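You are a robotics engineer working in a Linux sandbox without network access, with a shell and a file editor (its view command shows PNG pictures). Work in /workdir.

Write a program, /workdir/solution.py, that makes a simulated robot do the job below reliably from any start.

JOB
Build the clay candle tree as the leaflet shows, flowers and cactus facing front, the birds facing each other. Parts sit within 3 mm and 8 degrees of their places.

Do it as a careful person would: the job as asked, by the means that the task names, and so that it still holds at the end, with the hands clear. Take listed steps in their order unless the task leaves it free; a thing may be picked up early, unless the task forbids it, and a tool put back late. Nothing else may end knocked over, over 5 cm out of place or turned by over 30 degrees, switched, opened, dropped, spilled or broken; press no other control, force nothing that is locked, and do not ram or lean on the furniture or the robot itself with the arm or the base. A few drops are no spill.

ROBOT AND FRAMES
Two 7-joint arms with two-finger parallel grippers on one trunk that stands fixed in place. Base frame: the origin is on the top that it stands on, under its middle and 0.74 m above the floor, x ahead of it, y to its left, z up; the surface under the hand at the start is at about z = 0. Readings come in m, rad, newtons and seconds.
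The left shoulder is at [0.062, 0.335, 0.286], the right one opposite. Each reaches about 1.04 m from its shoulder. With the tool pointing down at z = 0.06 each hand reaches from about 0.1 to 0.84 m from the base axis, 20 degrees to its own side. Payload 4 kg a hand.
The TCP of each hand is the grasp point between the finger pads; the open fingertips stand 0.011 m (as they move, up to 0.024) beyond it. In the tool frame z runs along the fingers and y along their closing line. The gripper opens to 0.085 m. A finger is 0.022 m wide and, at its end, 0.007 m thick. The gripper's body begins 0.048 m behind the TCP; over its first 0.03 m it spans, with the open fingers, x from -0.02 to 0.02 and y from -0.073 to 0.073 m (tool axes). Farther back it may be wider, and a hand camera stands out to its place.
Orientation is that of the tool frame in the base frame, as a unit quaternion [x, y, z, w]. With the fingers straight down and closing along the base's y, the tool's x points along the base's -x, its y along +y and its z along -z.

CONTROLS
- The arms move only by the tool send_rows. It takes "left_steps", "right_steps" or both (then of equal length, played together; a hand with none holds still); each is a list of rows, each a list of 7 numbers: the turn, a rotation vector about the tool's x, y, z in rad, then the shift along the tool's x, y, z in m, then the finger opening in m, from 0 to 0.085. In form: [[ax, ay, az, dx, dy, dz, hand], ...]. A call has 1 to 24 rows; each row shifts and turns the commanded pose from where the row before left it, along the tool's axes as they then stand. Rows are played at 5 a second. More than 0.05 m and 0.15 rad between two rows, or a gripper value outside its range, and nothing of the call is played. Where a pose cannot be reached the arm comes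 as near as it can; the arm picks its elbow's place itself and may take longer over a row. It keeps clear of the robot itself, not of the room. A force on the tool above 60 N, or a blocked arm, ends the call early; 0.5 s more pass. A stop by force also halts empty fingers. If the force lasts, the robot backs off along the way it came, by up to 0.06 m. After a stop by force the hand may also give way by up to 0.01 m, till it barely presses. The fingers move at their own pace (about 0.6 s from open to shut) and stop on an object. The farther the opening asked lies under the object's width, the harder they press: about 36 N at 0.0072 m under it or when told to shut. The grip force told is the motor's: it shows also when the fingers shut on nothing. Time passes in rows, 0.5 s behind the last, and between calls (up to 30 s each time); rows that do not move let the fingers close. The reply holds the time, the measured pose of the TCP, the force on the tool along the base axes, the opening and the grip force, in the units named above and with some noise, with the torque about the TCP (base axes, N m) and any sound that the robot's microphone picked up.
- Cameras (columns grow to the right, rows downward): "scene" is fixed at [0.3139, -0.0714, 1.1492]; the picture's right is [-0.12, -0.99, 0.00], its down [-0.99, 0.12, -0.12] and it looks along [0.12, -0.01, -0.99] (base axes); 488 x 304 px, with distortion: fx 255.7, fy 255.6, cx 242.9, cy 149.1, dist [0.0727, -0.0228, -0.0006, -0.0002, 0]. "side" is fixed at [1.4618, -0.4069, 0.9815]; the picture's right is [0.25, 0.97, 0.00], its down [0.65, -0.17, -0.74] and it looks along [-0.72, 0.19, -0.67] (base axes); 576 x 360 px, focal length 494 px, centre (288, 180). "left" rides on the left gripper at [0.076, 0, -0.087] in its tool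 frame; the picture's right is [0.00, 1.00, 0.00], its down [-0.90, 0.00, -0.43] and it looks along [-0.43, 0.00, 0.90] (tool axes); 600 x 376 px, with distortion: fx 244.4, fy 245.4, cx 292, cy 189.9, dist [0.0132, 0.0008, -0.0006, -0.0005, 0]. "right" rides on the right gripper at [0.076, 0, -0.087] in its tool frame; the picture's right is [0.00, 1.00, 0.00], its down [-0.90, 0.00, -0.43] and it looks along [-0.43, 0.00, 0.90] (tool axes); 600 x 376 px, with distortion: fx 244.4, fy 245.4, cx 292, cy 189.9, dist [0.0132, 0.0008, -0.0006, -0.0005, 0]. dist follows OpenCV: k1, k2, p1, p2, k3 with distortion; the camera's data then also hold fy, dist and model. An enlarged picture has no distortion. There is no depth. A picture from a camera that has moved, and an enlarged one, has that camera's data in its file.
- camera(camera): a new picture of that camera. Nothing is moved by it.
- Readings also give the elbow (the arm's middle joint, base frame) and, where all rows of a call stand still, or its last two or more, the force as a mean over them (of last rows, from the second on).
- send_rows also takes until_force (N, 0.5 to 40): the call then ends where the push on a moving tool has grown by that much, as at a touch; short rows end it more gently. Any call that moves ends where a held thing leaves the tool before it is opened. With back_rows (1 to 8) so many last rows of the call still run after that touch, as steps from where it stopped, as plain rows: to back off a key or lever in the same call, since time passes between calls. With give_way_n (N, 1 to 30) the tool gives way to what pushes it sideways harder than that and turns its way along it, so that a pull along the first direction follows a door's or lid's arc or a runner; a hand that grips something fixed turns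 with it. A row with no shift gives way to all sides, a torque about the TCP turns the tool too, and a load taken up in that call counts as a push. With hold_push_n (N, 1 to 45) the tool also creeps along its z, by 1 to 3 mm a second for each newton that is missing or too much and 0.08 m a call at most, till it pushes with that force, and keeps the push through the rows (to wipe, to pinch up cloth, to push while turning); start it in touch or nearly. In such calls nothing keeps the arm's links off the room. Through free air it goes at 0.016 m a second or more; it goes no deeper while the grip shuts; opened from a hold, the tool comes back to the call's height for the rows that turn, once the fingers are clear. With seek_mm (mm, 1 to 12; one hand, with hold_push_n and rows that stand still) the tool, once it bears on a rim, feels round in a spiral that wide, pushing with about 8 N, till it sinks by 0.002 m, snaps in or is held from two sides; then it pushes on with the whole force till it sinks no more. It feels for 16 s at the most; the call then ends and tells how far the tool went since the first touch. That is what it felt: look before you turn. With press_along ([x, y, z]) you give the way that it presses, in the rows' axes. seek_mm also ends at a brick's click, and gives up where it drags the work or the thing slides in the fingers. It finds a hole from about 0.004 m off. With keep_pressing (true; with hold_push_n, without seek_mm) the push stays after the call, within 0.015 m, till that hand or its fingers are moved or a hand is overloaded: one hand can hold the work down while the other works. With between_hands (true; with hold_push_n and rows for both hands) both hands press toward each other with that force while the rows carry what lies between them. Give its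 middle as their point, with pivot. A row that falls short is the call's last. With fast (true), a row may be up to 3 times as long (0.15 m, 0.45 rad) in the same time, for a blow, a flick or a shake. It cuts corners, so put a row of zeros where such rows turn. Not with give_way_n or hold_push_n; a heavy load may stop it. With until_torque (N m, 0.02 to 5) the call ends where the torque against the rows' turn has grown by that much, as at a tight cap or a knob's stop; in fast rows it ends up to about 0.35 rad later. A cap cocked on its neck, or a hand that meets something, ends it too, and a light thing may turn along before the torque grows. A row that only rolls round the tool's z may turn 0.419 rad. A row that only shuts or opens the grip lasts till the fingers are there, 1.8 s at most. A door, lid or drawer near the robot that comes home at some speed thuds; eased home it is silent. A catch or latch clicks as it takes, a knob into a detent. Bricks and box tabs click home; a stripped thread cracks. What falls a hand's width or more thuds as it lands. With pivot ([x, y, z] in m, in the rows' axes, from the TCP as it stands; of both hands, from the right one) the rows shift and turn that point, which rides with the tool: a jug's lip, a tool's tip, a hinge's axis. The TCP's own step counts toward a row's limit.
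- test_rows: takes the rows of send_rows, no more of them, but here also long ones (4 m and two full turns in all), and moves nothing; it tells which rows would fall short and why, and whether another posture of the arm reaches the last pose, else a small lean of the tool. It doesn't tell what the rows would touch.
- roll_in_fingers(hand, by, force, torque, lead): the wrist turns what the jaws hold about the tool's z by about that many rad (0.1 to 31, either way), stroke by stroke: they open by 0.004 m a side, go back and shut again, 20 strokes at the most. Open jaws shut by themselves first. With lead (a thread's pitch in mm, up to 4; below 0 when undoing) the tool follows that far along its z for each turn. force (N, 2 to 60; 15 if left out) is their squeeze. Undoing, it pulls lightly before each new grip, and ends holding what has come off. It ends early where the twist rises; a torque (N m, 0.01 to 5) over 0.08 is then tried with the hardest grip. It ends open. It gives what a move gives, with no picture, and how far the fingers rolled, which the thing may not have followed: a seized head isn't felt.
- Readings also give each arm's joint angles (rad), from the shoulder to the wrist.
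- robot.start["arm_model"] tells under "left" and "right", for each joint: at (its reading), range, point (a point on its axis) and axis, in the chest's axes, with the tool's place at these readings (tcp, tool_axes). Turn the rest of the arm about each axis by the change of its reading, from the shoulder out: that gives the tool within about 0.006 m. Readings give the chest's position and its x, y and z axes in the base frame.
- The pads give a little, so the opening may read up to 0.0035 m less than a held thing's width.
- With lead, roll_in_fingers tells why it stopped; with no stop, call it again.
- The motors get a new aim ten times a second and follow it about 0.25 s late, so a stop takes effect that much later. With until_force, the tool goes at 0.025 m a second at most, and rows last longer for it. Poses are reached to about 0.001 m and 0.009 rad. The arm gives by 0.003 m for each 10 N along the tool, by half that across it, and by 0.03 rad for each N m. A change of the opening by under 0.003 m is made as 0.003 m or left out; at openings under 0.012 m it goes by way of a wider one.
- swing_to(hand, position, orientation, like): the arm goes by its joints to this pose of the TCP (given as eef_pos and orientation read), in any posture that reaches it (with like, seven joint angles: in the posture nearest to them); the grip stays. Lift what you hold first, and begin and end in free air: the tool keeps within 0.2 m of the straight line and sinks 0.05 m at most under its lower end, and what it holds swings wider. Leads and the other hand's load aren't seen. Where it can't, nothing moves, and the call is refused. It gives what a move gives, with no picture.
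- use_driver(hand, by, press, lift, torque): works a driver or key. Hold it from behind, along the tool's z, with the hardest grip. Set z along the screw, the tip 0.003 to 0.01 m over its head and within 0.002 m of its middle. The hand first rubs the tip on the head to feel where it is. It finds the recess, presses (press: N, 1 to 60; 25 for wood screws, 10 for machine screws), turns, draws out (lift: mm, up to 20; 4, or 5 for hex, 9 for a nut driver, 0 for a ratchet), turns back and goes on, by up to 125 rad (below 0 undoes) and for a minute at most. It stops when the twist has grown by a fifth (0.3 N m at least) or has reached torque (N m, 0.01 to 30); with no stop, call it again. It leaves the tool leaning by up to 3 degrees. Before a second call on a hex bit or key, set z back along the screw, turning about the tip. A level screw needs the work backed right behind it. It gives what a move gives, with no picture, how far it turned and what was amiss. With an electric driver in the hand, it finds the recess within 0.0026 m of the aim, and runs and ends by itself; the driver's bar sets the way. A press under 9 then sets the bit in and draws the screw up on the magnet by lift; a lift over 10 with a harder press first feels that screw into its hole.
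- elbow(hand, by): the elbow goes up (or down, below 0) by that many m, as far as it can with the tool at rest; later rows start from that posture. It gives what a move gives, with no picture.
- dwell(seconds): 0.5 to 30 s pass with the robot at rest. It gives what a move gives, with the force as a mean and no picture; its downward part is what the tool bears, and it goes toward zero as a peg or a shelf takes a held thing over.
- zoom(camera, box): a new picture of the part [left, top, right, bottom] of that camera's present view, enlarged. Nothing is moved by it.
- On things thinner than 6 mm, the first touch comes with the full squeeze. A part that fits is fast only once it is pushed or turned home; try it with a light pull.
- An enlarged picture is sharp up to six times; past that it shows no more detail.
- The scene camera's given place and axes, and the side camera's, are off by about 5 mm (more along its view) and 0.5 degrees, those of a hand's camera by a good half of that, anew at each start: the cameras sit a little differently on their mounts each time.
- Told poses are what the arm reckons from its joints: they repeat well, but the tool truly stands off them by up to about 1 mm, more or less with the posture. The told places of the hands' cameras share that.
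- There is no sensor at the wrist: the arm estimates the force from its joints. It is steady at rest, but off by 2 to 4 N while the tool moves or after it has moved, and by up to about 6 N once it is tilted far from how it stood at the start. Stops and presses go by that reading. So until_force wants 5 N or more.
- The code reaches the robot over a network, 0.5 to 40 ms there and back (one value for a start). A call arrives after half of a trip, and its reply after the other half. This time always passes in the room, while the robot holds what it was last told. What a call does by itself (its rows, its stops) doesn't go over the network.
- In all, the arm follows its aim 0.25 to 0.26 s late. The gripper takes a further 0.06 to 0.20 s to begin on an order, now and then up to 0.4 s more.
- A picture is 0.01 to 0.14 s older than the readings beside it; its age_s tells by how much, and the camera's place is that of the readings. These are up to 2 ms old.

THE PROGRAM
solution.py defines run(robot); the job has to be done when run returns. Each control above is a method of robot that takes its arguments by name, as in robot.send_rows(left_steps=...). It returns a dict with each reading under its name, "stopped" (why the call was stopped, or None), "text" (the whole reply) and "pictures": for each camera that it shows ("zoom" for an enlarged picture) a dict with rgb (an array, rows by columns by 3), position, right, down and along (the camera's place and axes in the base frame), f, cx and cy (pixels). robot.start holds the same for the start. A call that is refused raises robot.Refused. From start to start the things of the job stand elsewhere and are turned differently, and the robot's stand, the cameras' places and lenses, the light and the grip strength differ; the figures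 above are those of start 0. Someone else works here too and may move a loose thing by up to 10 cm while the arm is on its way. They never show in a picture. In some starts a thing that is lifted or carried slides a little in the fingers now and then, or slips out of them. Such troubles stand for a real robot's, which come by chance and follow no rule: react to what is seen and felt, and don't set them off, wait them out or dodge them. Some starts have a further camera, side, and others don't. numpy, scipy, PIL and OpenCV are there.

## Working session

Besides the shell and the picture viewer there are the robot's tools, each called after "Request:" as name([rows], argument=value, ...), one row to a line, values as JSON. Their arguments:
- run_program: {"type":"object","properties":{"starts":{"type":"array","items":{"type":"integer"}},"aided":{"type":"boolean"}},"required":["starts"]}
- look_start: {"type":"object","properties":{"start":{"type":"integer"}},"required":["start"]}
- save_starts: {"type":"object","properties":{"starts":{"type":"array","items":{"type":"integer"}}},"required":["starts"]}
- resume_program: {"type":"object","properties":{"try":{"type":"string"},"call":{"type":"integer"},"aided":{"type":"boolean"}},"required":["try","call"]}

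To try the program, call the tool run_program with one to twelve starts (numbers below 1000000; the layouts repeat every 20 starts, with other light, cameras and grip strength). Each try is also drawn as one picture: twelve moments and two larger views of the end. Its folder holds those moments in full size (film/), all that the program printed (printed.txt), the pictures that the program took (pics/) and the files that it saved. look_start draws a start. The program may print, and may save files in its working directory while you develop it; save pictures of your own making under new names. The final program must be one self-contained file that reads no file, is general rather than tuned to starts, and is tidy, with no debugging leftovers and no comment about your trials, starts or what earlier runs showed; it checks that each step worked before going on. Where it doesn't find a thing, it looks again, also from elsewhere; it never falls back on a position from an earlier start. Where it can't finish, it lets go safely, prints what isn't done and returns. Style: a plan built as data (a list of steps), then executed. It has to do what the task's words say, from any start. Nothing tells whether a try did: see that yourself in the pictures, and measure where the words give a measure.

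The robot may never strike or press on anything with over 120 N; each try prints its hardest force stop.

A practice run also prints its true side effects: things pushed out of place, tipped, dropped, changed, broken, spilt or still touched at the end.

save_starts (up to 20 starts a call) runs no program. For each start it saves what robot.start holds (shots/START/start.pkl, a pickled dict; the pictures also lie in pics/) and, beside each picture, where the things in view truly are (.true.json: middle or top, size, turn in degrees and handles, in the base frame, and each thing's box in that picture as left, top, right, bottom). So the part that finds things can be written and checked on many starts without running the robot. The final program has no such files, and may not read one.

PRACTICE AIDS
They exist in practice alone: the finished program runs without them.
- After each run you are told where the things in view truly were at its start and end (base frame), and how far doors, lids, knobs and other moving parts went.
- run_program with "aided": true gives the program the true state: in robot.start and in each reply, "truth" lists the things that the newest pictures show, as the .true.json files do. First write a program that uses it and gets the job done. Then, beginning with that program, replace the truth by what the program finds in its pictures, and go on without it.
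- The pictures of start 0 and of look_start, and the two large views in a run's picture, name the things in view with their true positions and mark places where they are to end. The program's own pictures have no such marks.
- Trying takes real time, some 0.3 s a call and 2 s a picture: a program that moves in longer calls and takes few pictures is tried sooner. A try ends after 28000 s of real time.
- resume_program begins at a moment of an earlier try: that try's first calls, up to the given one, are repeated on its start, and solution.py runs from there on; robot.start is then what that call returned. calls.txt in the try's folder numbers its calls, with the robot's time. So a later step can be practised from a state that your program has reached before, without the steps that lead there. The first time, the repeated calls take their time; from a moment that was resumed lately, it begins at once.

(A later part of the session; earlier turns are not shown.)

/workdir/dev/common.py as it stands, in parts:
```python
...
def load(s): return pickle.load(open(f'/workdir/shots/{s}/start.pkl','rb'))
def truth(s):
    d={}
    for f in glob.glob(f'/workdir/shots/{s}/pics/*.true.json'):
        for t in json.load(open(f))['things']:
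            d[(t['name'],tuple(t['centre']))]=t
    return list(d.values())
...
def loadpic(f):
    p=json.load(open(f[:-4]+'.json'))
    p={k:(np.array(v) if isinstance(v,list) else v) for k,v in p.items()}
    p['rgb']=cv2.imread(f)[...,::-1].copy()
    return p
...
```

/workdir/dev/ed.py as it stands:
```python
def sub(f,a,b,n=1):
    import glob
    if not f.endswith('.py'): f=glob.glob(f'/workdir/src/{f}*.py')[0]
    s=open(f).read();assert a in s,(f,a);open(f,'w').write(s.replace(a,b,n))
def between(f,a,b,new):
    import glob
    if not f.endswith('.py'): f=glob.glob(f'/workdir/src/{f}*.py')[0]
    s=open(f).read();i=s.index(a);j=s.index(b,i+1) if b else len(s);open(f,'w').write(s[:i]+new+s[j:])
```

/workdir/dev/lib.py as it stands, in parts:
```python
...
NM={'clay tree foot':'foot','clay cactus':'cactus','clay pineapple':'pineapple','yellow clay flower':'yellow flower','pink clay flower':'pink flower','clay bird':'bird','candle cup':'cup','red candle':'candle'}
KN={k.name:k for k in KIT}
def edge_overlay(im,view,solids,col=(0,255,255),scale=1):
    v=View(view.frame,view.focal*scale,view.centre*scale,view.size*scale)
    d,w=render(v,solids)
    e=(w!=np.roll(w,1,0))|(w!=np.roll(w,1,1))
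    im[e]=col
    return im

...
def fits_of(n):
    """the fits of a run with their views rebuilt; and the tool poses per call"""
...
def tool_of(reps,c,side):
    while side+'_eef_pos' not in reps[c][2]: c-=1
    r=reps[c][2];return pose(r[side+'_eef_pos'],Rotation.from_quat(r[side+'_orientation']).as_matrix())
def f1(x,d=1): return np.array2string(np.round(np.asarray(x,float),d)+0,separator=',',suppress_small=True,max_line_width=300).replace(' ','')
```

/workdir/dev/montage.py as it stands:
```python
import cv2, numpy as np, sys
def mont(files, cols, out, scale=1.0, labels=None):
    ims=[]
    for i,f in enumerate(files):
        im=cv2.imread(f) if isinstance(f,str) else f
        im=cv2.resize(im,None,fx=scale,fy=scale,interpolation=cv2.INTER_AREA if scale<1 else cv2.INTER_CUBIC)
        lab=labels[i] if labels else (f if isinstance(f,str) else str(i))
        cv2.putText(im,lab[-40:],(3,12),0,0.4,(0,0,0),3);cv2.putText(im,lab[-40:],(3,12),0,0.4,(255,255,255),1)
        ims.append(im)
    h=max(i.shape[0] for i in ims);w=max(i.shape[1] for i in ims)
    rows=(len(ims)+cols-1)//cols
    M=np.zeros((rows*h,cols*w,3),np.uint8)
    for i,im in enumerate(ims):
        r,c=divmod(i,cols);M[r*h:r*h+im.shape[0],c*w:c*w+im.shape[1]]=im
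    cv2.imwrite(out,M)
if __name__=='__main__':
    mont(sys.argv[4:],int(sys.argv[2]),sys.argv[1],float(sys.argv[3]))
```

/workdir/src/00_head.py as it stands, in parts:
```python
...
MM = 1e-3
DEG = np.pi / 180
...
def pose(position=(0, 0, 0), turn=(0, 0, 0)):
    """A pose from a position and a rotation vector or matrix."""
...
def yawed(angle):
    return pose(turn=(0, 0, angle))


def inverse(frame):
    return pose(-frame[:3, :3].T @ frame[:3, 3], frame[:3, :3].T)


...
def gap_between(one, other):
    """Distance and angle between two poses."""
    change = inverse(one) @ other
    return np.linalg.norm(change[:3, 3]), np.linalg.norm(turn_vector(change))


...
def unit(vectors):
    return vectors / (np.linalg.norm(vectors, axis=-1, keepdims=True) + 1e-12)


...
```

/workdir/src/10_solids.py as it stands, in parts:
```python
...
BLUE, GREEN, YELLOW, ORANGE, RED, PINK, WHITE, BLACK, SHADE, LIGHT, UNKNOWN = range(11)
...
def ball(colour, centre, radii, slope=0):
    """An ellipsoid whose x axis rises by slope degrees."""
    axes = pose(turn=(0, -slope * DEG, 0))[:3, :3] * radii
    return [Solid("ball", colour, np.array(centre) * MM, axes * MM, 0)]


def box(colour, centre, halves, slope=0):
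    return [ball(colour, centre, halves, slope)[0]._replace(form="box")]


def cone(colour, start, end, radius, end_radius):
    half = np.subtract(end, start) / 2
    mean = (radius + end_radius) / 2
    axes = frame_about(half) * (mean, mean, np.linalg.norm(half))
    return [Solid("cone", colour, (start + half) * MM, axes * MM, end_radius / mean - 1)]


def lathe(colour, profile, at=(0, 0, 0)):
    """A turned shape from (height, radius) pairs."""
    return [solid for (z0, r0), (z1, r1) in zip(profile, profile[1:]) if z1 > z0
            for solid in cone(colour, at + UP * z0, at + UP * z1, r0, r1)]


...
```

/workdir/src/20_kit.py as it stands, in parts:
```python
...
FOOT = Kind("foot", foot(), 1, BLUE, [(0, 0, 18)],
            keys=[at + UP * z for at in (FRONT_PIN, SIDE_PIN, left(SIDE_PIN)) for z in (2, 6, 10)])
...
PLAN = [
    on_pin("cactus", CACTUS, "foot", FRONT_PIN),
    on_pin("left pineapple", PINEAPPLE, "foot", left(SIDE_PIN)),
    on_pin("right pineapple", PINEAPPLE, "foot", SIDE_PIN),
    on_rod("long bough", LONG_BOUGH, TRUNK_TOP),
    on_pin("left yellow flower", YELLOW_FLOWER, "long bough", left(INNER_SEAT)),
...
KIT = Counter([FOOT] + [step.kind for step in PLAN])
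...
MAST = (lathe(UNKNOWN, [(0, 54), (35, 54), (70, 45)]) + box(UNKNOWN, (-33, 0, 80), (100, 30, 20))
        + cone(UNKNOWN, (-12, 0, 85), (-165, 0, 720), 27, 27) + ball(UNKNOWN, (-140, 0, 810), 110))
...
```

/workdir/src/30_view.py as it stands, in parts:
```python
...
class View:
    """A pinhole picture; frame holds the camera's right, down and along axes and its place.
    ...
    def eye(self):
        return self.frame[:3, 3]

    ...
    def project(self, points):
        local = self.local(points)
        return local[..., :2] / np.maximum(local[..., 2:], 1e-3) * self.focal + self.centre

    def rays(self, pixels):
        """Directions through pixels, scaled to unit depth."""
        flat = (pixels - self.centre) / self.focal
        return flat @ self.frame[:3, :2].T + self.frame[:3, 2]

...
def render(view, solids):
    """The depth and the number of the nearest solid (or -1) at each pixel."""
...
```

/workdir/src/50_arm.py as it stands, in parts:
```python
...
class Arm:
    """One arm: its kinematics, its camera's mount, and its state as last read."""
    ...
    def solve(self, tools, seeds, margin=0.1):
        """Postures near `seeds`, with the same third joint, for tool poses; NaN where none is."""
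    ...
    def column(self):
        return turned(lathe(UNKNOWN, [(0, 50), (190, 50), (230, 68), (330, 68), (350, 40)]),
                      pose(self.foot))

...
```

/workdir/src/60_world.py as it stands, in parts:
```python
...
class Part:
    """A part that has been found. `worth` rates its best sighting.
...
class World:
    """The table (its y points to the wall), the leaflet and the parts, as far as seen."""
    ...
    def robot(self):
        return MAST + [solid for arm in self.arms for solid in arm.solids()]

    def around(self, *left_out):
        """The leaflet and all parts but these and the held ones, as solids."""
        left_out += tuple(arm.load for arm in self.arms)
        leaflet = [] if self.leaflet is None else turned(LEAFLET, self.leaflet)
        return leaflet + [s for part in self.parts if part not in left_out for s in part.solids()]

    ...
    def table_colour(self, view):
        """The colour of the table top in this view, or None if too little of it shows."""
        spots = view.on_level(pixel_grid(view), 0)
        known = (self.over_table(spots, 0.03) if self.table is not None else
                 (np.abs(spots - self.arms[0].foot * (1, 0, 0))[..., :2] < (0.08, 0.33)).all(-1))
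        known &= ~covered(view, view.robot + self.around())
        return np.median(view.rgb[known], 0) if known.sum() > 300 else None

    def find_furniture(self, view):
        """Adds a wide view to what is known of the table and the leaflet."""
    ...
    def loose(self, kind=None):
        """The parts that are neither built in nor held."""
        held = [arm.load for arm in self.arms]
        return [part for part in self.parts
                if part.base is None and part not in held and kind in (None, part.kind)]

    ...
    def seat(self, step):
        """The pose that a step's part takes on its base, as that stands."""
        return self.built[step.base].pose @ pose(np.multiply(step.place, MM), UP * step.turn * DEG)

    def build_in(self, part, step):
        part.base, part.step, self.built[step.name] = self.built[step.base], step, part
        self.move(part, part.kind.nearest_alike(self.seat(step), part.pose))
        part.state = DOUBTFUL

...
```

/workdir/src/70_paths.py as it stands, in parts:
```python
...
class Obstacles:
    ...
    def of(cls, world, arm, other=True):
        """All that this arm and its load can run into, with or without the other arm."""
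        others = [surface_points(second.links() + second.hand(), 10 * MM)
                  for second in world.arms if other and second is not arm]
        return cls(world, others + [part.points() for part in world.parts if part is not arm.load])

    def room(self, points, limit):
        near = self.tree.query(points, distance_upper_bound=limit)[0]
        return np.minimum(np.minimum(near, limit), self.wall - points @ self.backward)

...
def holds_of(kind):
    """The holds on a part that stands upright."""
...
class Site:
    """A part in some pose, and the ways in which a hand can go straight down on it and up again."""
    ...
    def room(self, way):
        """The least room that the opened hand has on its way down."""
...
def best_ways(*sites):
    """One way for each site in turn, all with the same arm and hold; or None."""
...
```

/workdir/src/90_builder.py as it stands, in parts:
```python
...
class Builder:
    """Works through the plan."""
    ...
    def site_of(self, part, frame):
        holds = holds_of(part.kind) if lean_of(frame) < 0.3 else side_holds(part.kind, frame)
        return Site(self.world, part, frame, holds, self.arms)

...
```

```bash
cd /workdir; python3 dev/sum.py 13; cat runs/013_start*/printed.txt | grep -v '^ *$' | head -30; grep -E "judge|lowered|CALIB|READY" runs/013_start0/log.txt | cut -c1-150
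```

```text
== 0: placed 18; 482  813.4 END cpu 234 | 165:E yellow flower [512,-240,124] -> [511,-244,123] yaw 174.0 169.0 tilt 1 | 257:E short bough [725,-265,25] -> [663,-244,25] yaw -6.0 -4.0 tilt 0 | 258:E short bough [663,-244,25] -> [645,-239,25] yaw -4.0 -4.0 tilt 0 | 260:N miss short_bough[724,-264]0.60 | 260:the short bough is not where it was (short bough) | 464:there is no way to bring the candle to its place (right candle) x7
== 3: placed 19; 458  636.7 END cpu 125 | 454:N review 19
== 5: placed 7; 257  535.2 END cpu 205 | 62:there is no free way (left pineapple) | 114:E long bough [407,73,28] -> [323,108,28] yaw -31.0 -31.0 tilt 0 | 117:N miss long_bough[407,76]0.50 | 117:the long bough is not where it was (long bough) | 185:N review right yellow flower | 199:N adjust right yellow flower | 210:N review 6 | 239:there is no way to bring the pink flower to its place (right pink flower) x7
setback: the short bough is not where it was
setback: there is no way to bring the candle to its place
setback: there is no way to bring the candle to its place
setback: there is no way to bring the candle to its place
setback: there is no way to bring the candle to its place
setback: there is no way to bring the candle to its place
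setback: there is no way to bring the candle to its place
setback: there is no way to bring the candle to its place
not done: right candle
the candle tree is built
setback: there is no free way
setback: the long bough is not where it was
setback: there is no way to bring the pink flower to its place
setback: there is no way to bring the pink flower to its place
setback: there is no way to bring the pink flower to its place
setback: there is no way to bring the pink flower to its place
setback: there is no way to bring the pink flower to its place
setback: there is no way to bring the pink flower to its place
setback: there is no way to bring the pink flower to its place
not done: right pink flower, tall bead, short bough, short bead, left bird, right bird, top cup, left cup, right cup, top candle, left candle, right candle
  24   36.6 CALIBRATED left [3.,-0.3,-0.][-0.1,-0.1,-0.2] [77.7,1.9,-85.6]
  40   58.3 CALIBRATED right [-1.7,-1.4,2.][-0.3,-0.4,-0.2] [77.9,-2.6,-84.1]
  40   58.3 READY 20 bird[176,52]0.60 bird[686,-374]0.60 cactus[275,117]0.60 candle[538,-512]0.60 candle[76,-3]0.60 candle[94,65]0.60 cup[338,-71]0.60
  58   88.5   lowered True (0, 0, 0) height 0.6
  61   90.9   judge cactus 0 [-0.4,0.1,0.5][0.,0.2,0.6] sway 0.0 true [-1.4,0.4,-2.2] yaw -0.1 tilt 0
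  81  131.7   lowered True (0, 0, 0) height 0.8
  84  133.9   judge left pineapple 0 [0.2,-0.,0.5][0.1,0.1,-0.] sway 0.0 true [0.3,-0.6,-0.9] tilt 0
 104  172.8   lowered True (0, 0, 0) height 0.1
 107  175.1   judge right pineapple 0 [0.2,-0.,0.3][-0.1,0.3,0.] sway 0.0 true [-0.5,-0.1,-0.5] tilt 0
 133  214.0   lowered False (0, 0, 0) height 2.3
 142  229.3   lowered True (0, 0, 5) height 1.7
 145  233.1   judge long bough 0 [0.,-0.,1.2][-0.,0.1,5.1] sway 0.0 true [-0.5,0.5,-2.2] yaw 0.2 tilt 0
 164  255.0   lowered True (0, 0, 0) height 1.0
 168  258.6   judge left yellow flower 0 [-0.4,0.6,0.5][0.5,-0.3,0.1] sway 0.0 true [0.9,-0.,-1.3] yaw -0.2 tilt 0
 188  288.5   lowered True (0, 0, 0) height -0.3
 191  290.7   judge right yellow flower 0 [-0.3,0.4,0.2][0.6,0.7,0.5] sway 0.2 true [-1.,1.4,-0.2] yaw -0.3 tilt 0
 208  313.9   lowered True (0, 0, 0) height -0.4
 212  316.8   judge left pink flower 0 [0.8,0.3,-0.][0.3,-0.1,-0.3] sway 0.0 true [0.7,-0.4,0.1] yaw 0.3 tilt 0
 229  343.0   lowered True (0, 0, 0) height -0.2
 232  345.4   judge right pink flower 0 [-0.4,0.3,0.][0.2,0.2,0.3] sway 0.3 true [-0.7,0.1,-0.1] yaw 0.4 tilt 0
 252  377.4   lowered True (0, 0, 0) height 1.5
 255  380.3   judge tall bead 0 [-0.5,-0.4,0.1][-0.7,0.4,-0.] sway 0.0 true [-0.,-0.7,-0.3] yaw 2.4 tilt 0
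 285  431.8   lowered True (0, 0, 0) height 0.5
 288  434.6   judge short bough 0 [-0.,-0.,0.5][-0.3,0.5,-0.1] sway 0.0 true [-1.4,0.8,-0.3] yaw 0.2 tilt 0
 308  463.3   lowered True (0, 0, 0) height 1.1
 311  465.3   judge short bead 0 [0.1,-0.,0.2][-0.2,0.1,0.] sway 0.0 true [-0.5,0.4,-0.6] yaw -0.8 tilt 0
 328  494.1   lowered True (0, 0, 0) height 0.9
 331  496.3   judge left bird 0 [0.2,-0.1,2.][-0.6,0.4,0.2] sway 0.4 true [0.8,-0.1,-0.4] yaw -0.2 tilt 0
 348  526.7   lowered True (0, 0, 0) height 0.8
 352  529.8   judge right bird 0 [0.,-0.3,0.9][0.1,0.2,-0.1] sway 0.0 true [1.4,-0.7,-0.3] yaw 0.1 tilt 0
 371  550.9   lowered True (0, 0, 0) height -0.1
 374  553.1   judge top cup 0 [-0.2,0.,0.2][0.,0.3,-0.] sway 0.0 true [0.6,-0.2,-0.9] tilt 0
 392  571.4   lowered True (0, 0, 0) height 0.6
 395  573.6   judge left cup 0 [-0.4,-0.2,0.9][0.2,-0.3,0.] sway 0.6 true [0.3,-0.6,-0.3] tilt 0
 414  596.5   lowered True (0, 0, 0) height 1.0
 418  599.7   judge right cup 0 [0.4,0.5,1.2][0.,0.,-0.] sway 0.0 true -
 437  624.1   lowered True (0, 0, 0) height 0.4
 440  626.5   judge top candle 0 [0.5,1.,-0.][0.8,-0.5,0.] sway 0.0 true -
 458  657.8   lowered True (0, 0, 0) height 0.9
 461  660.5   judge left candle 0 [-1.1,0.1,-0.1][0.1,1.4,-0.] sway 0.0 true -
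```

View /workdir/runs/013_start0/film.png

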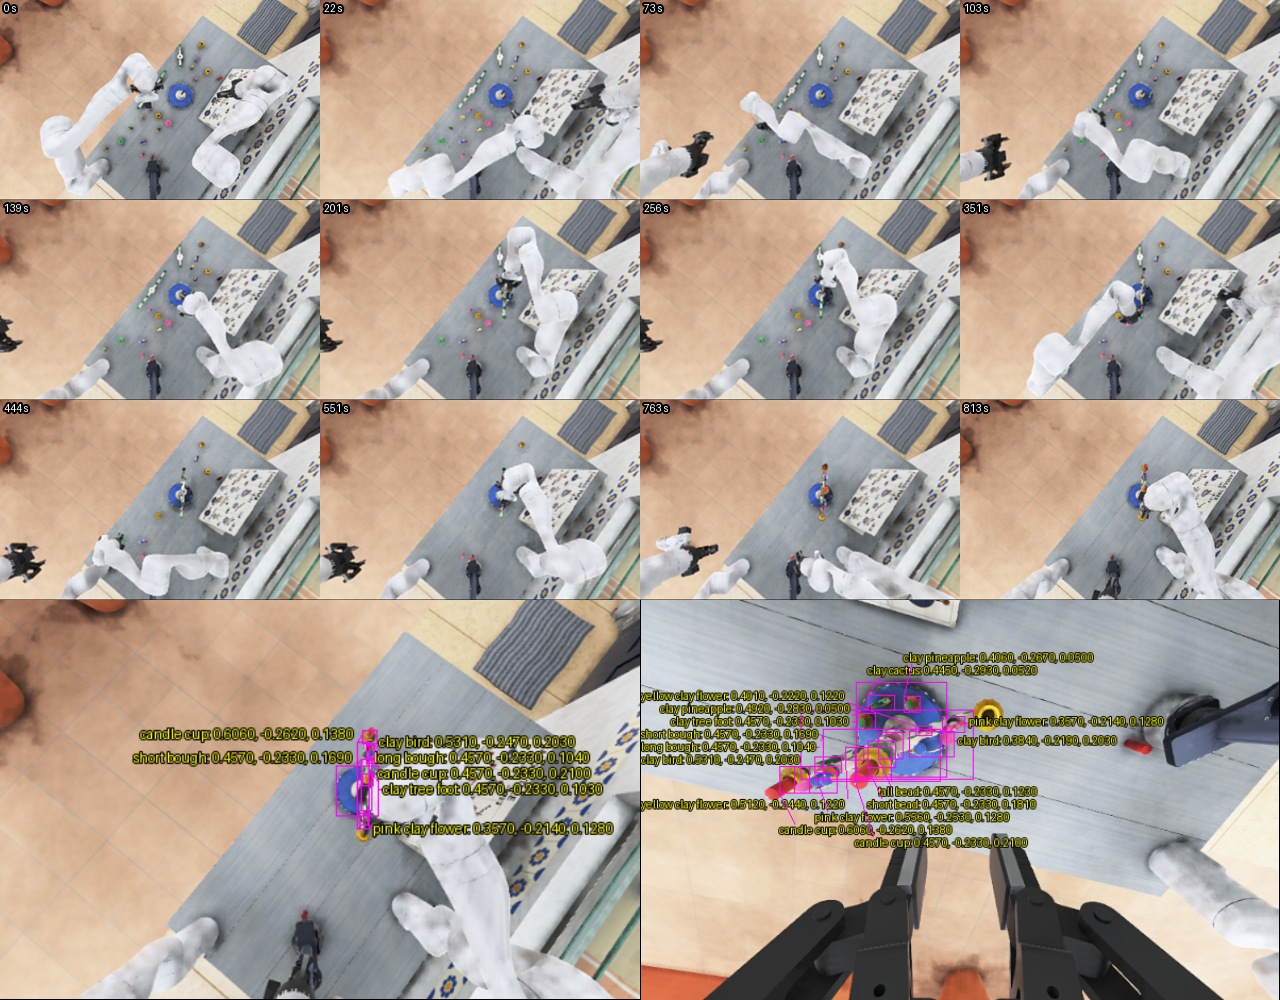

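```bash
cd /workdir; cat dev/t4.py; ls runs/013_start0/pics | tail -5; tail -12 runs/013_start0/log.txt | cut -c1-200; grep -n "STEP\|notice" runs/013_start5/log.txt | tail -12 | cut -c1-200; ls shots | head -30 | tr '\n' ' '
```

```text
from lib import *
import time
def world_of(s):
    d=load(s);arms=[Arm(h,d) for h in('left','right')];w=World(arms)
    v=View.of(d['pictures']['scene'],robot=w.robot());v.grey=w.table_colour(v);w.find_furniture(v)
    for a in arms:
        u=View.of(d['pictures'][a.side],robot=w.robot());u.grey=w.table_colour(u)
        if u.grey is not None: w.find_furniture(u)
    for t in truth(s):
        k=NM.get(t['name'],t['name'])
        if k in KN: w.parts.append(Part(KN[k],pose([*t['centre'][:2],0])@yawed(t['yaw']*DEG),1))
    w.unexplored=0
    return w
if __name__=='__main__':
  for s in map(int,sys.argv[1:]):
    w=world_of(s);built={'foot':w.loose(FOOT)[0]};t0=time.time();out=[]
    for st in PLAN:
        tg=built[st.base].pose@pose(np.array(st.place)*MM,UP*st.turn*DEG)
        c=w.loose(st.kind)
        if not c: p=Part(st.kind,None,1);res='?';
        else: p=c[0]
        b=Site(w,p,tg,holds_of(p.kind),st.depth*MM)
        ways=best_ways(Site(w,p,p.pose,holds_of(p.kind)),b) if c else None
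        if ways is None:
            wb=best_ways(b);wa=best_ways(Site(w,p,p.pose,holds_of(p.kind))) if c else 1
            res=('?' if not c else 'STAGE' if wa else 'NOPICK')+(f':{wb[0].arm.side[0]}{wb[0].hold.key[1]}' if wb else ' NOPLACE')
        else: res=f'{ways[0].arm.side[0]}{ways[0].hold.key[1]}/{ways[0].hold.key[2]}({b.room(ways[1])*1000:.0f})'
        out.append(''.join(x[0] for x in st.name.split())+'='+res)
        if not c: w.parts.append(p)
        p.pose=tg;p.base=built[st.base];built[st.name]=p
    print(s,round(time.time()-t0),' '.join(out),flush=True)
522_right.png
525_left.json
525_left.png
529_left.json
529_left.png
 474  762.6   swing r [1.32,-0.09,0.,2.34,-0.2,0.67,-2.49] off 0.06 [89.,-50.,209.]
 475  762.6 SETBACK there is no way to bring the candle to its place
 475  762.6 STEP right candle cpu 204
 476  780.5   swing r [0.4,0.05,0.,1.4,0.,1.7,-2.48] off 0.07 [364.,-200.,434.]
 477  788.8   swing l [1.78,-0.05,0.,2.31,0.27,0.71,2.22] off 0.14 [53.,45.,208.]
 478  788.8 SETBACK there is no way to bring the candle to its place
 478  788.8 STEP right candle cpu 219
 479  807.4   swing l [1.65,-0.3,0.,1.55,0.,1.85,1.3] off 0.02 [43.,143.,478.]
 480  810.8   swing l [1.67,0.43,0.,1.68,0.11,1.27,0.38] off 0.04 [56.,-43.,207.]
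 481  810.8 SETBACK there is no way to bring the candle to its place
 482  813.4   swing l [1.6,0.05,0.,1.4,0.,1.7,0.36] off 0.07 [49.,-0.,435.]
 482  813.4 END cpu 234
129: 119  248.6   notice +long_bough[323,109]0.60
130: 119  248.6 STEP long bough cpu 122
156: 141  281.7 STEP left yellow flower cpu 126
185: 162  315.0 STEP right yellow flower cpu 131
267: 213  399.6 STEP left pink flower cpu 144
296: 235  444.5 STEP right pink flower cpu 165
301: 239  455.7 STEP right pink flower cpu 169
307: 244  480.7 STEP right pink flower cpu 185
310: 246  488.1 STEP right pink flower cpu 189
313: 248  495.6 STEP right pink flower cpu 192
316: 250  503.8 STEP right pink flower cpu 196
322: 254  523.0 STEP right pink flower cpu 201
0 1 10 11 12 13 14 15 16 17 18 19 2 3 4 5 6 7 8 9 
```

```bash
cd /workdir; ls runs/013_start0/pics | tail -28 | grep png | tr '\n' ' '; cd runs/013_start0/pics; python3 ../../../dev/montage.py /tmp/m.png 2 1 $(ls *.png | grep -v zoom | tail -6)
```

```text
490_zoom.png 495_zoom.png 496_zoom.png 498_zoom.png 499_zoom.png 502_zoom.png 505_zoom.png 509_left.png 512_left.png 517_right.png 519_right.png 522_right.png 525_left.png 529_left.png 
```

View /tmp/m.png

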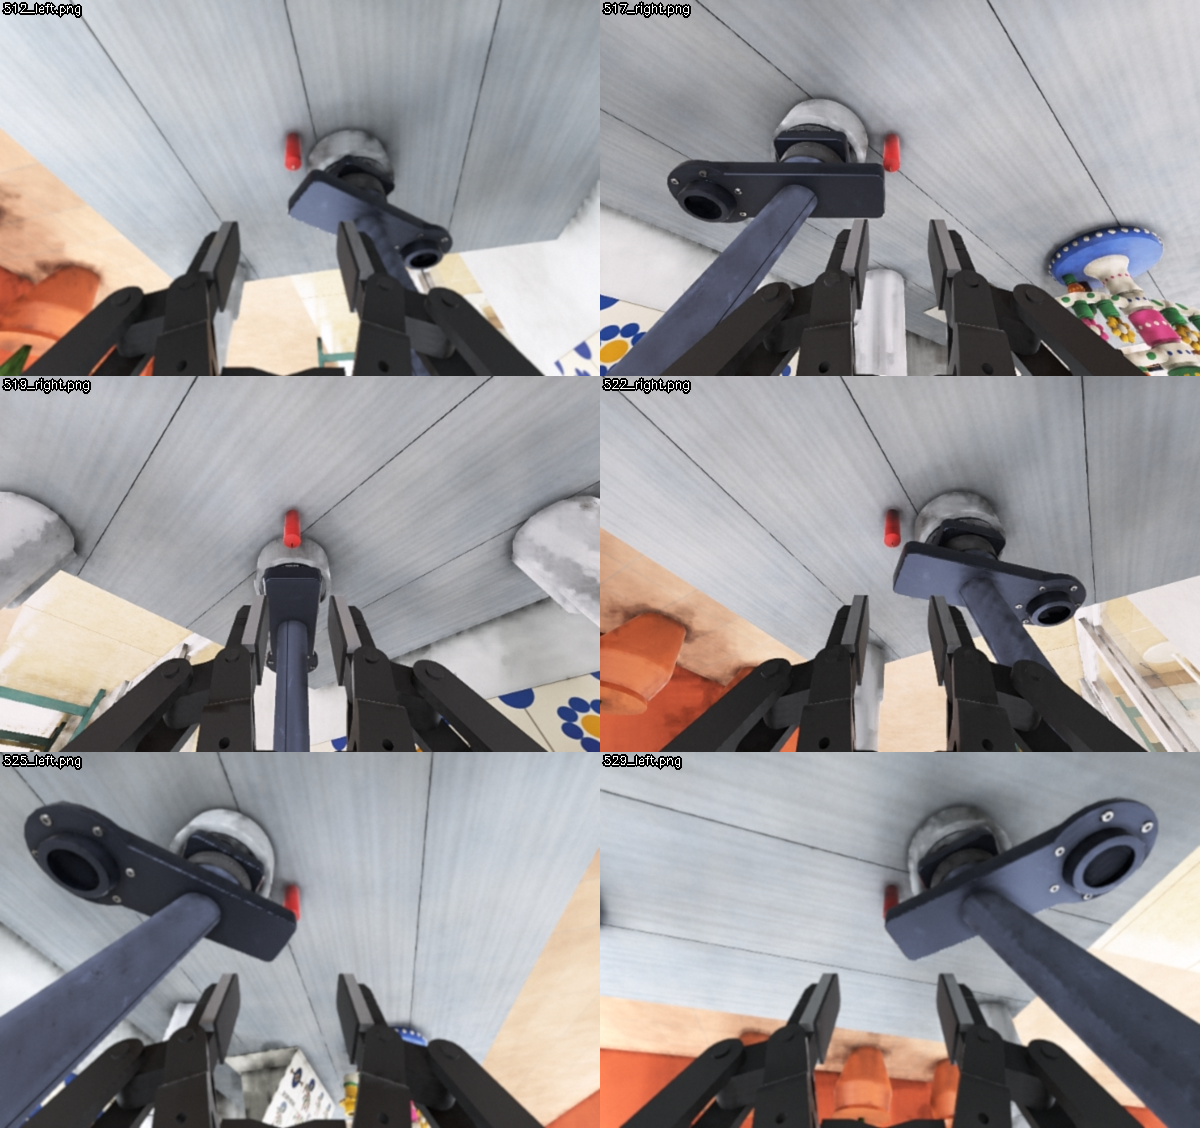

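```bash
cd /workdir/dev; export OMP_NUM_THREADS=1 OPENBLAS_NUM_THREADS=1; cat > t20.py <<'EOF'
from lib import *
F,R=fits_of('13.0')
M={}
for side in('left','right'):
    f=[f for f in F if R[f['c']][1].get('camera')==side and f['reaches']==(4,2,1)][0]
    M[side]=inverse(tool_of(R,f['c'],side))@f['views']()[-1].frame
V=[]
for c,(name,kw,rep) in R.items():
    if name=='camera' and c>455:
        v=View.of(loadpic(rep['file']));v.frame=tool_of(R,c,kw['camera'])@M[kw['camera']];V.append(v)
pickle.dump([(v.frame,v.focal,v.centre,v.size,v.rgb) for v in V],open('/tmp/mastviews.pkl','wb'))
print(len(V))
EOF
python3 t20.py; cat > t21.py <<'EOF'
from lib import *
V=[View(*a) for a in pickle.load(open('/tmp/mastviews.pkl','rb'))]
M=eval(sys.argv[1]) if sys.argv[1:] else MAST
ims=[]
for v in V[-6:]:
    im=cv2.resize((255*(v.rgb/255)**.6).astype(np.uint8)[...,::-1],None,fx=2,fy=2,interpolation=cv2.INTER_CUBIC)
    edge_overlay(im,v,M,scale=2);x,y=(v.project(np.array([0,0,.07]))*2).astype(int)
    x0=np.clip(x-300,0,600);y0=np.clip(y-170,0,352);ims.append(im[y0:y0+400,x0:x0+600])
cv2.imwrite('/tmp/m.png',np.vstack([np.hstack(ims[i:i+2]) for i in(0,2,4)]))
EOF
python3 t21.py
```

```text
7
```

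View /tmp/m.png

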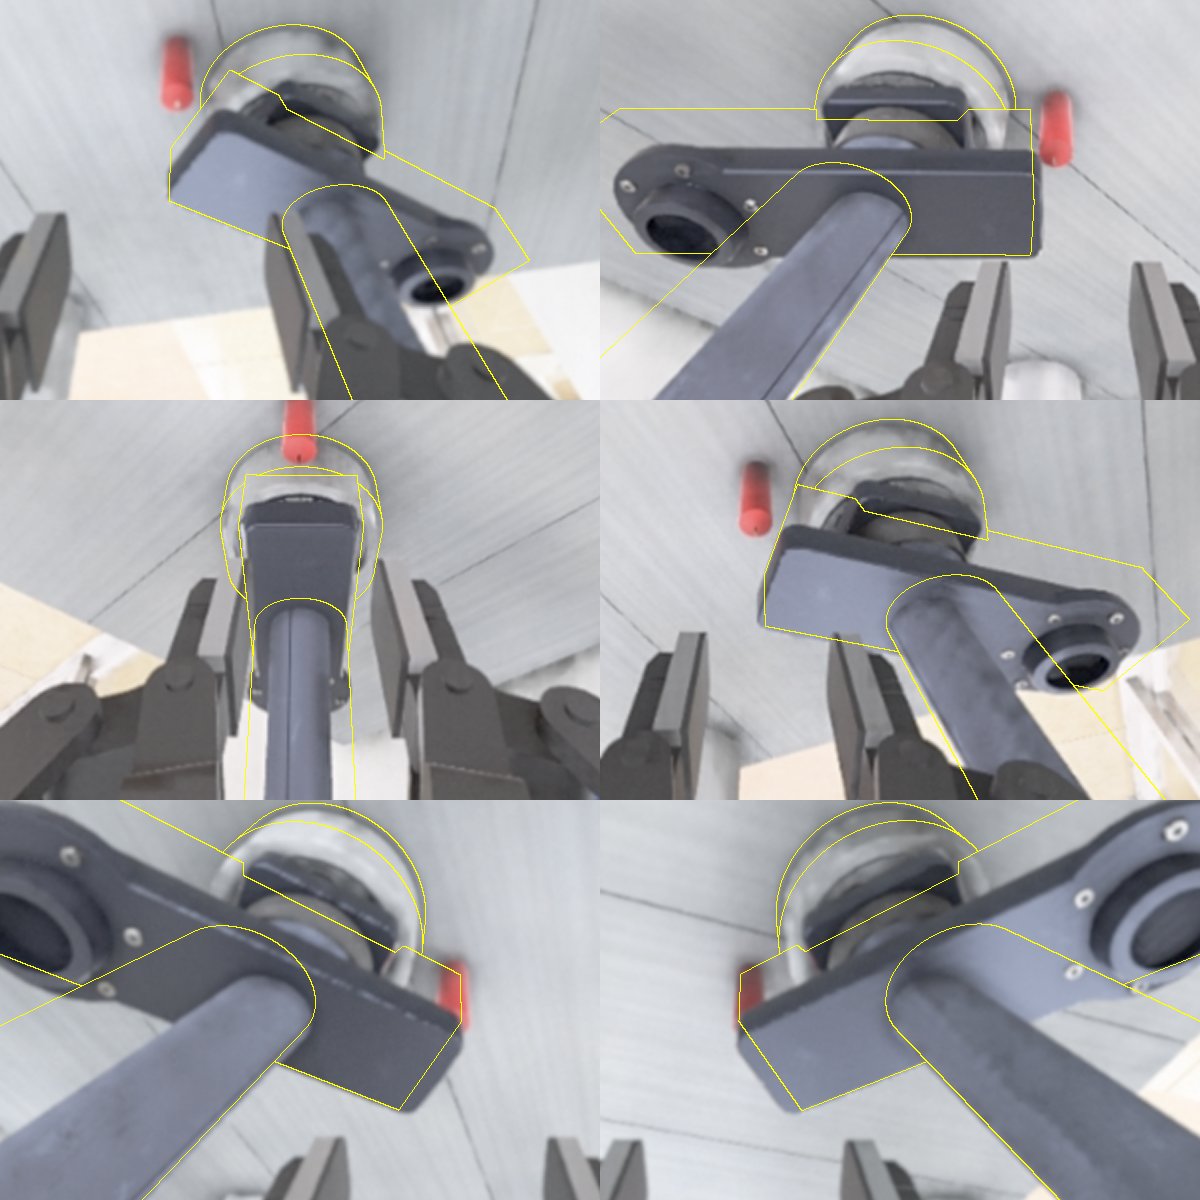

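```bash
cd /workdir/dev; export OMP_NUM_THREADS=1 OPENBLAS_NUM_THREADS=1; cat > /tmp/tri.py <<'EOF'
from lib import *
V=[View(*a) for a in pickle.load(open('/tmp/mastviews.pkl','rb'))][-6:]
def ray(i,x,y):
    v=V[i];cx,cy=(v.project(np.array([0,0,.07]))*2).astype(int);x0=np.clip(cx-300,0,600);y0=np.clip(cy-170,0,352)
    return v.eye,unit(v.rays(np.array([x-600*(i%2)+x0,y-400*(i//2)+y0])/2))
def tri(*o):
    A=np.zeros((3,3));b=np.zeros(3);r=[ray(*x) for x in o]
    for e,d in r: P=np.eye(3)-np.outer(d,d);A+=P;b+=P@e
    p=np.linalg.solve(A,b);print(f1(p/MM),f1([np.linalg.norm(np.cross(p-e,d))/MM for e,d in r]))
for v in V: print(f1(v.eye/MM,0))
tri((1,1040,170),(2,357,524),(3,785,546),(5,790,1117))
tri((1,1043,256),(2,246,524),(3,755,621),(4,408,1117))
tri((1,1040,170),(2,246,524),(3,785,546),(4,408,1117))
tri((1,1043,256),(2,357,524),(3,755,621),(5,790,1117))
tri((1,1032,150),(2,355,504),(3,785,525))
tri((1,1032,150),(2,246,504),(3,785,525))
tri((1,678,235),(3,1080,672),(0,440,288))
tri((0,177,103),(1,1056,158),(2,299,458),(3,756,530))
EOF
PYTHONPATH=. python3 /tmp/tri.py
```

```text
Traceback (most recent call last):
  File "/tmp/tri.py", line 1, in <module>
    from lib import *
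  File "/workdir/dev/lib.py", line 3, in <module>
    from common import loadpic,load,truth
  File "/workdir/dev/common.py", line 1, in <module>
    import numpy as np, cv2, pickle, json, glob
ModuleNotFoundError: No module named 'cv2'
```

```bash
cd /workdir/dev; cat > /workdir/py <<'EOF'
#!/bin/bash
export OMP_NUM_THREADS=1 OPENBLAS_NUM_THREADS=1 PYTHONPATH=/workdir/dev:$PYTHONPATH
exec python3 "$@"
EOF
chmod +x /workdir/py; ../py /tmp/tri.py
```

```text
[153.,-128.,270.]
[81.,151.,270.]
[229.,0.,269.]
[116.,-143.,270.]
[6.,130.,270.]
[5.,-127.,270.]
[70.,-2.7,98.8] [20.2,24.,14.1,25.8]
[75.,6.5,125.3] [7.1,20.9,4.5,17.7]
[69.5,3.1,99.1] [15.9,22.8,19.1,26.3]
[75.6,-6.8,125.3] [2.3,21.1,8.,17.8]
[63.4,-11.9,63.6] [17.2,20.2,4.9]
[62.7,12.6,64.] [5.8,19.8,17.2]
[-84.7,0.7,118.] [0.2,1.1,1.2]
[79.3,1.1,60.5] [0.6,0.5,0.7,0.3]
```

```bash
cd /workdir/dev; sed -i '/^tri(/d;/^for v in V/d' /tmp/tri.py; cat >> /tmp/tri.py <<'EOF'
tri((1,1040,170),(3,755,621),(4,464,1040),(5,790,1117))
tri((1,1043,256),(3,785,546),(4,408,1117),(5,736,1040))
tri((1,1040,170),(2,357,524));tri((1,1040,170),(2,246,524))
tri((1,1032,150),(2,357,504));tri((1,1032,150),(2,246,504))
EOF
../py /tmp/tri.py; ../py t21.py "lathe(UNKNOWN, [(0, 52), (35, 52), (45, 46), (95, 34)]) + box(UNKNOWN, (-27, 0, 104), (93, 28, 10))+ lathe(UNKNOWN,[(110,24),(124,24)],(-85,0,0))+ cone(UNKNOWN, (-2, 0, 100), (-165, 0, 720), 22, 25)"
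```

```text
[72.5,25.7,103.7] [0.8,1.3,1.3,1.6]
[72.2,-25.5,105.5] [1.5,1.3,1.8,1.4]
[62.7,-16.3,74.8] [18.6,18.6]
[72.8,25.8,104.2] [0.7,0.7]
[57.3,-18.4,53.1] [18.5,18.5]
[69.7,26.5,88.4] [0.8,0.8]
```

View /tmp/m.png

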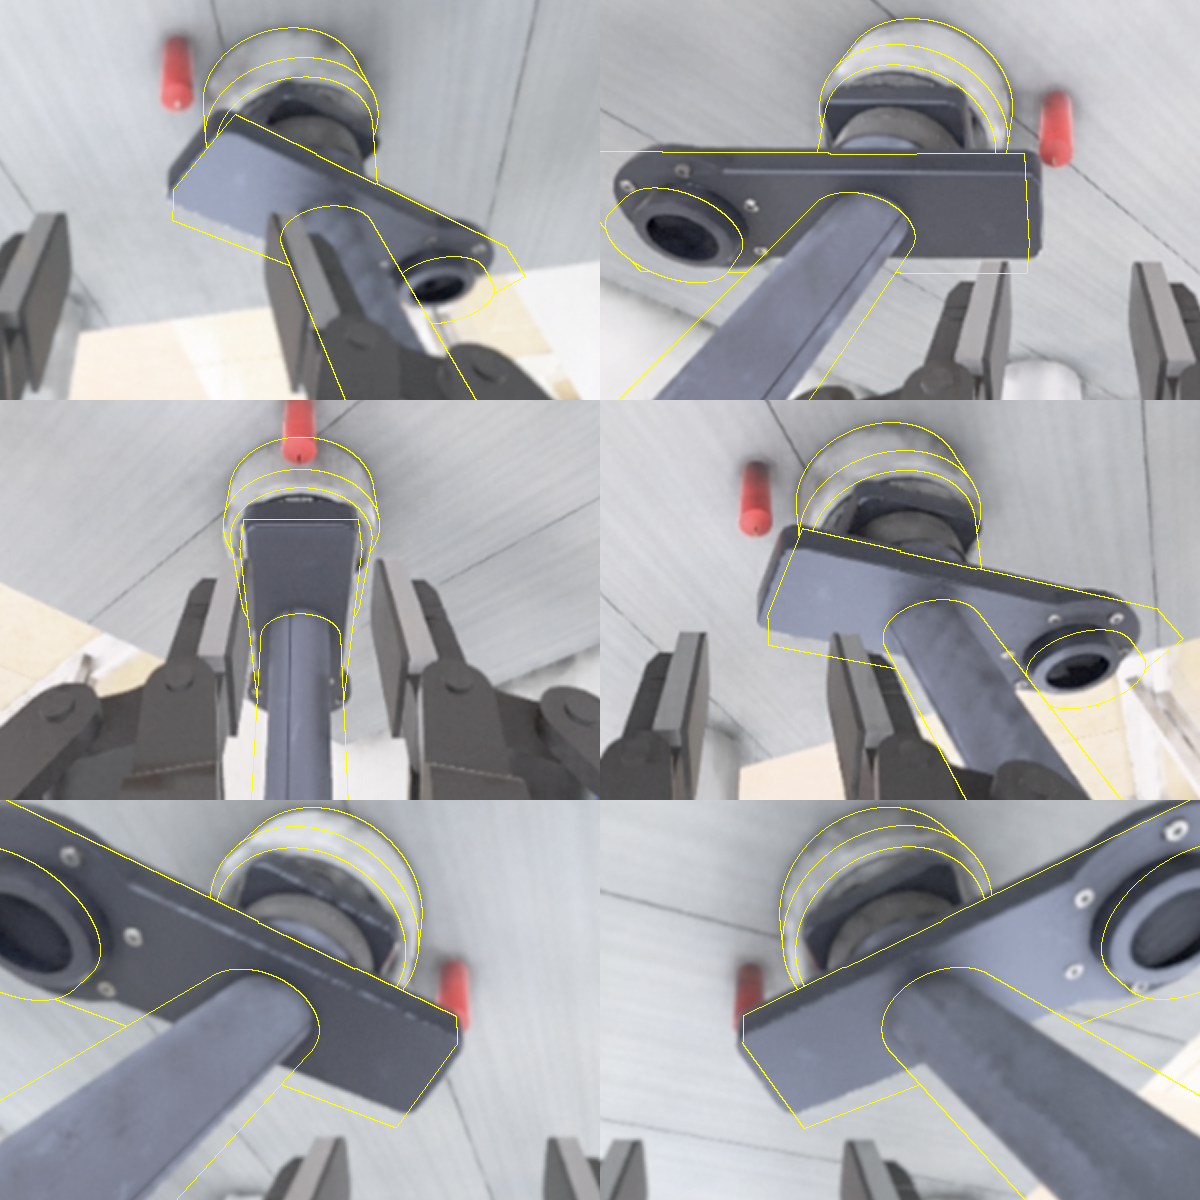

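```bash
cd /workdir/dev; cat > t4.py <<'EOF'
from lib import *
import time
def world_of(s):
    d=load(s);arms=[Arm(h,d) for h in('left','right')];w=World(arms)
    v=View.of(d['pictures']['scene'],robot=w.robot());v.grey=w.table_colour(v);w.find_furniture(v)
    for a in arms:
        u=View.of(d['pictures'][a.side],robot=w.robot());u.grey=w.table_colour(u)
        if u.grey is not None: w.find_furniture(u)
    for t in truth(s):
        k=NM.get(t['name'],t['name'])
        if k in KN: w.parts.append(Part(KN[k],pose([*t['centre'][:2],0])@yawed(t['yaw']*DEG),1))
    for f in sorted(glob.glob('/workdir/runs/*_start*/log.txt'))[::-1]:
        if int(f.split('start')[-1].split('/')[0].split('_')[0])%20!=s: continue
        for l in open(f):
            if ' READY ' in l:
                for k,x,y in re.findall(r'(\w+)\[(-?\d+),(-?\d+)\]0.[56]',l):
                    k=KN[k.replace('_',' ')];p=np.array([int(x),int(y),0])*MM
                    if len(w.loose(k))<KIT[k] and all(np.linalg.norm(q.pose[:3,3]-p)>.025 for q in w.parts): w.parts.append(Part(k,pose(p),1))
    w.unexplored=0;f=w.loose(FOOT)[0];f.base=w.built['foot']=f
    return w
def builder_of(s):
    b=Builder.__new__(Builder);b.world=world_of(s);b.arms=b.world.arms;return b
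def nm(w): return f'{w.arm.side[0]}{w.hold.key[0]}/{w.hold.key[1]}'
if __name__=='__main__':
  for s in map(int,sys.argv[1:]):
    B=builder_of(s);w=B.world;t0=time.time();out=[];n=len(w.parts)
    for st in PLAN:
        tg=w.seat(st);c=sorted(w.loose(st.kind),key=lambda p:gap_between(p.pose,tg)[0]);res=None
        for p in c:
            a=B.site_of(p,p.pose);b=Site(w,p,tg,holds_of(p.kind),w.arms,st.depth*MM);ways=best_ways(a,b)
            if ways:
                res='' if min(a.room(ways[0]),b.room(ways[1]))>.005 and abs(ways[0].hold.key[0])<40 and not getattr(a,'slant',0) else f'{nm(ways[0])}({a.room(ways[0])*1000:.0f},{b.room(ways[1])*1000:.0f})'+'S'*bool(getattr(a,'slant',0));break
        if res is None:
            p=c[0] if c else Part(st.kind,tg,1);b=Site(w,p,tg,holds_of(p.kind),w.arms,st.depth*MM)
            wb=best_ways(b);wa=best_ways(B.site_of(p,p.pose)) if c else None
            res=('' if not c else 'STAGE:'+nm(wa[0]) if wa else 'NOPICK'+f1(p.pose[:2,3]/MM,0))+(('>'+nm(wb[0]) if c else '') if wb else ' NOPLACE')
        if res: out.append(''.join(x[0] for x in st.name.split())+'='+res)
        if not c: w.parts.append(p)
        w.build_in(p,st)
    print(s,n,'parts',round(time.time()-t0),'s',' '.join(out),flush=True)
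EOF
cat > /tmp/p.py <<'EOF'
from ed import *
between('20','MAST = ','TABLE_SIZE','''MAST = (lathe(UNKNOWN, [(0, 53), (35, 53), (45, 46), (90, 36)]) + box(UNKNOWN, (-23, 0, 96), (96, 27, 9))
        + lathe(UNKNOWN, [(85, 36), (120, 30)], (-85, 0, 0))
        + cone(UNKNOWN, (-2, 0, 100), (-165, 0, 720), 22, 25) + ball(UNKNOWN, (-140, 0, 810), 110))
''')
EOF
../py /tmp/p.py; (../py t4.py 0 1 2 3 4 5 6 7 8 9 > /tmp/a.txt 2>&1 & ../py t4.py 10 11 12 13 14 15 16 17 18 19 > /tmp/b.txt 2>&1; wait); cat /tmp/a.txt /tmp/b.txt
```

```text
0 20 parts 37 s rc=NOPICK[76.,-3.]>l0/0
1 19 parts 12 s 
2 18 parts 14 s 
3 20 parts 13 s 
4 20 parts 12 s 
5 19 parts 19 s rpf=NOPICK[442.,-244.]>l0/90
6 19 parts 16 s 
7 19 parts 14 s 
8 19 parts 13 s 
9 19 parts 26 s rc=NOPICK[59.,43.]>l10/0
10 20 parts 14 s 
11 18 parts 12 s 
12 16 parts 10 s lb=r40/60(7,7)
13 19 parts 13 s 
14 16 parts 13 s 
15 16 parts 11 s lc=r20/0(6,5)
16 16 parts 10 s 
17 16 parts 17 s tc=r20/0(5,6)
18 16 parts 15 s lpf=r40/105(7,7) tb=NOPICK[242.,-397.]>l30/30
19 16 parts 14 s lyf=r10/75(5,7) lc=r20/0(6,5)
```

```bash
cd /workdir/dev; cat > t22.py <<'EOF'
from t4 import *
ims=[]
for s,x,y in eval(sys.argv[1]):
    w=world_of(s);v=View(pose((x*MM,y*MM,3))@pose(turn=(np.pi,0,0)),3000,(250,250),(500,500))
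    S=w.around()+MAST[:-1]+[q for a in w.arms for q in a.column()];d,k=render(v,S)
    pal=np.array([(255,60,0),(0,160,0),(0,220,255),(0,120,255),(0,0,230),(180,80,255),(255,255,255),(0,0,0),(60,60,60),(0,0,0),(90,90,140),(170,170,170)],np.uint8)
    im=pal[np.array([q.colour for q in S]+[11])[k]];im[k>=0]=(im[k>=0]*(1-.0*d[k>=0,None])).astype(np.uint8);im[(k!=np.roll(k,1,0))|(k!=np.roll(k,1,1))]//=2
    cv2.putText(im,str(s),(5,20),0,.7,(0,0,0),2);ims.append(im)
cv2.imwrite('/tmp/m.png',np.hstack(ims))
EOF
../py t22.py "[(5,442,-244),(9,59,43),(18,242,-397)]"
```

```text
(no output)
```

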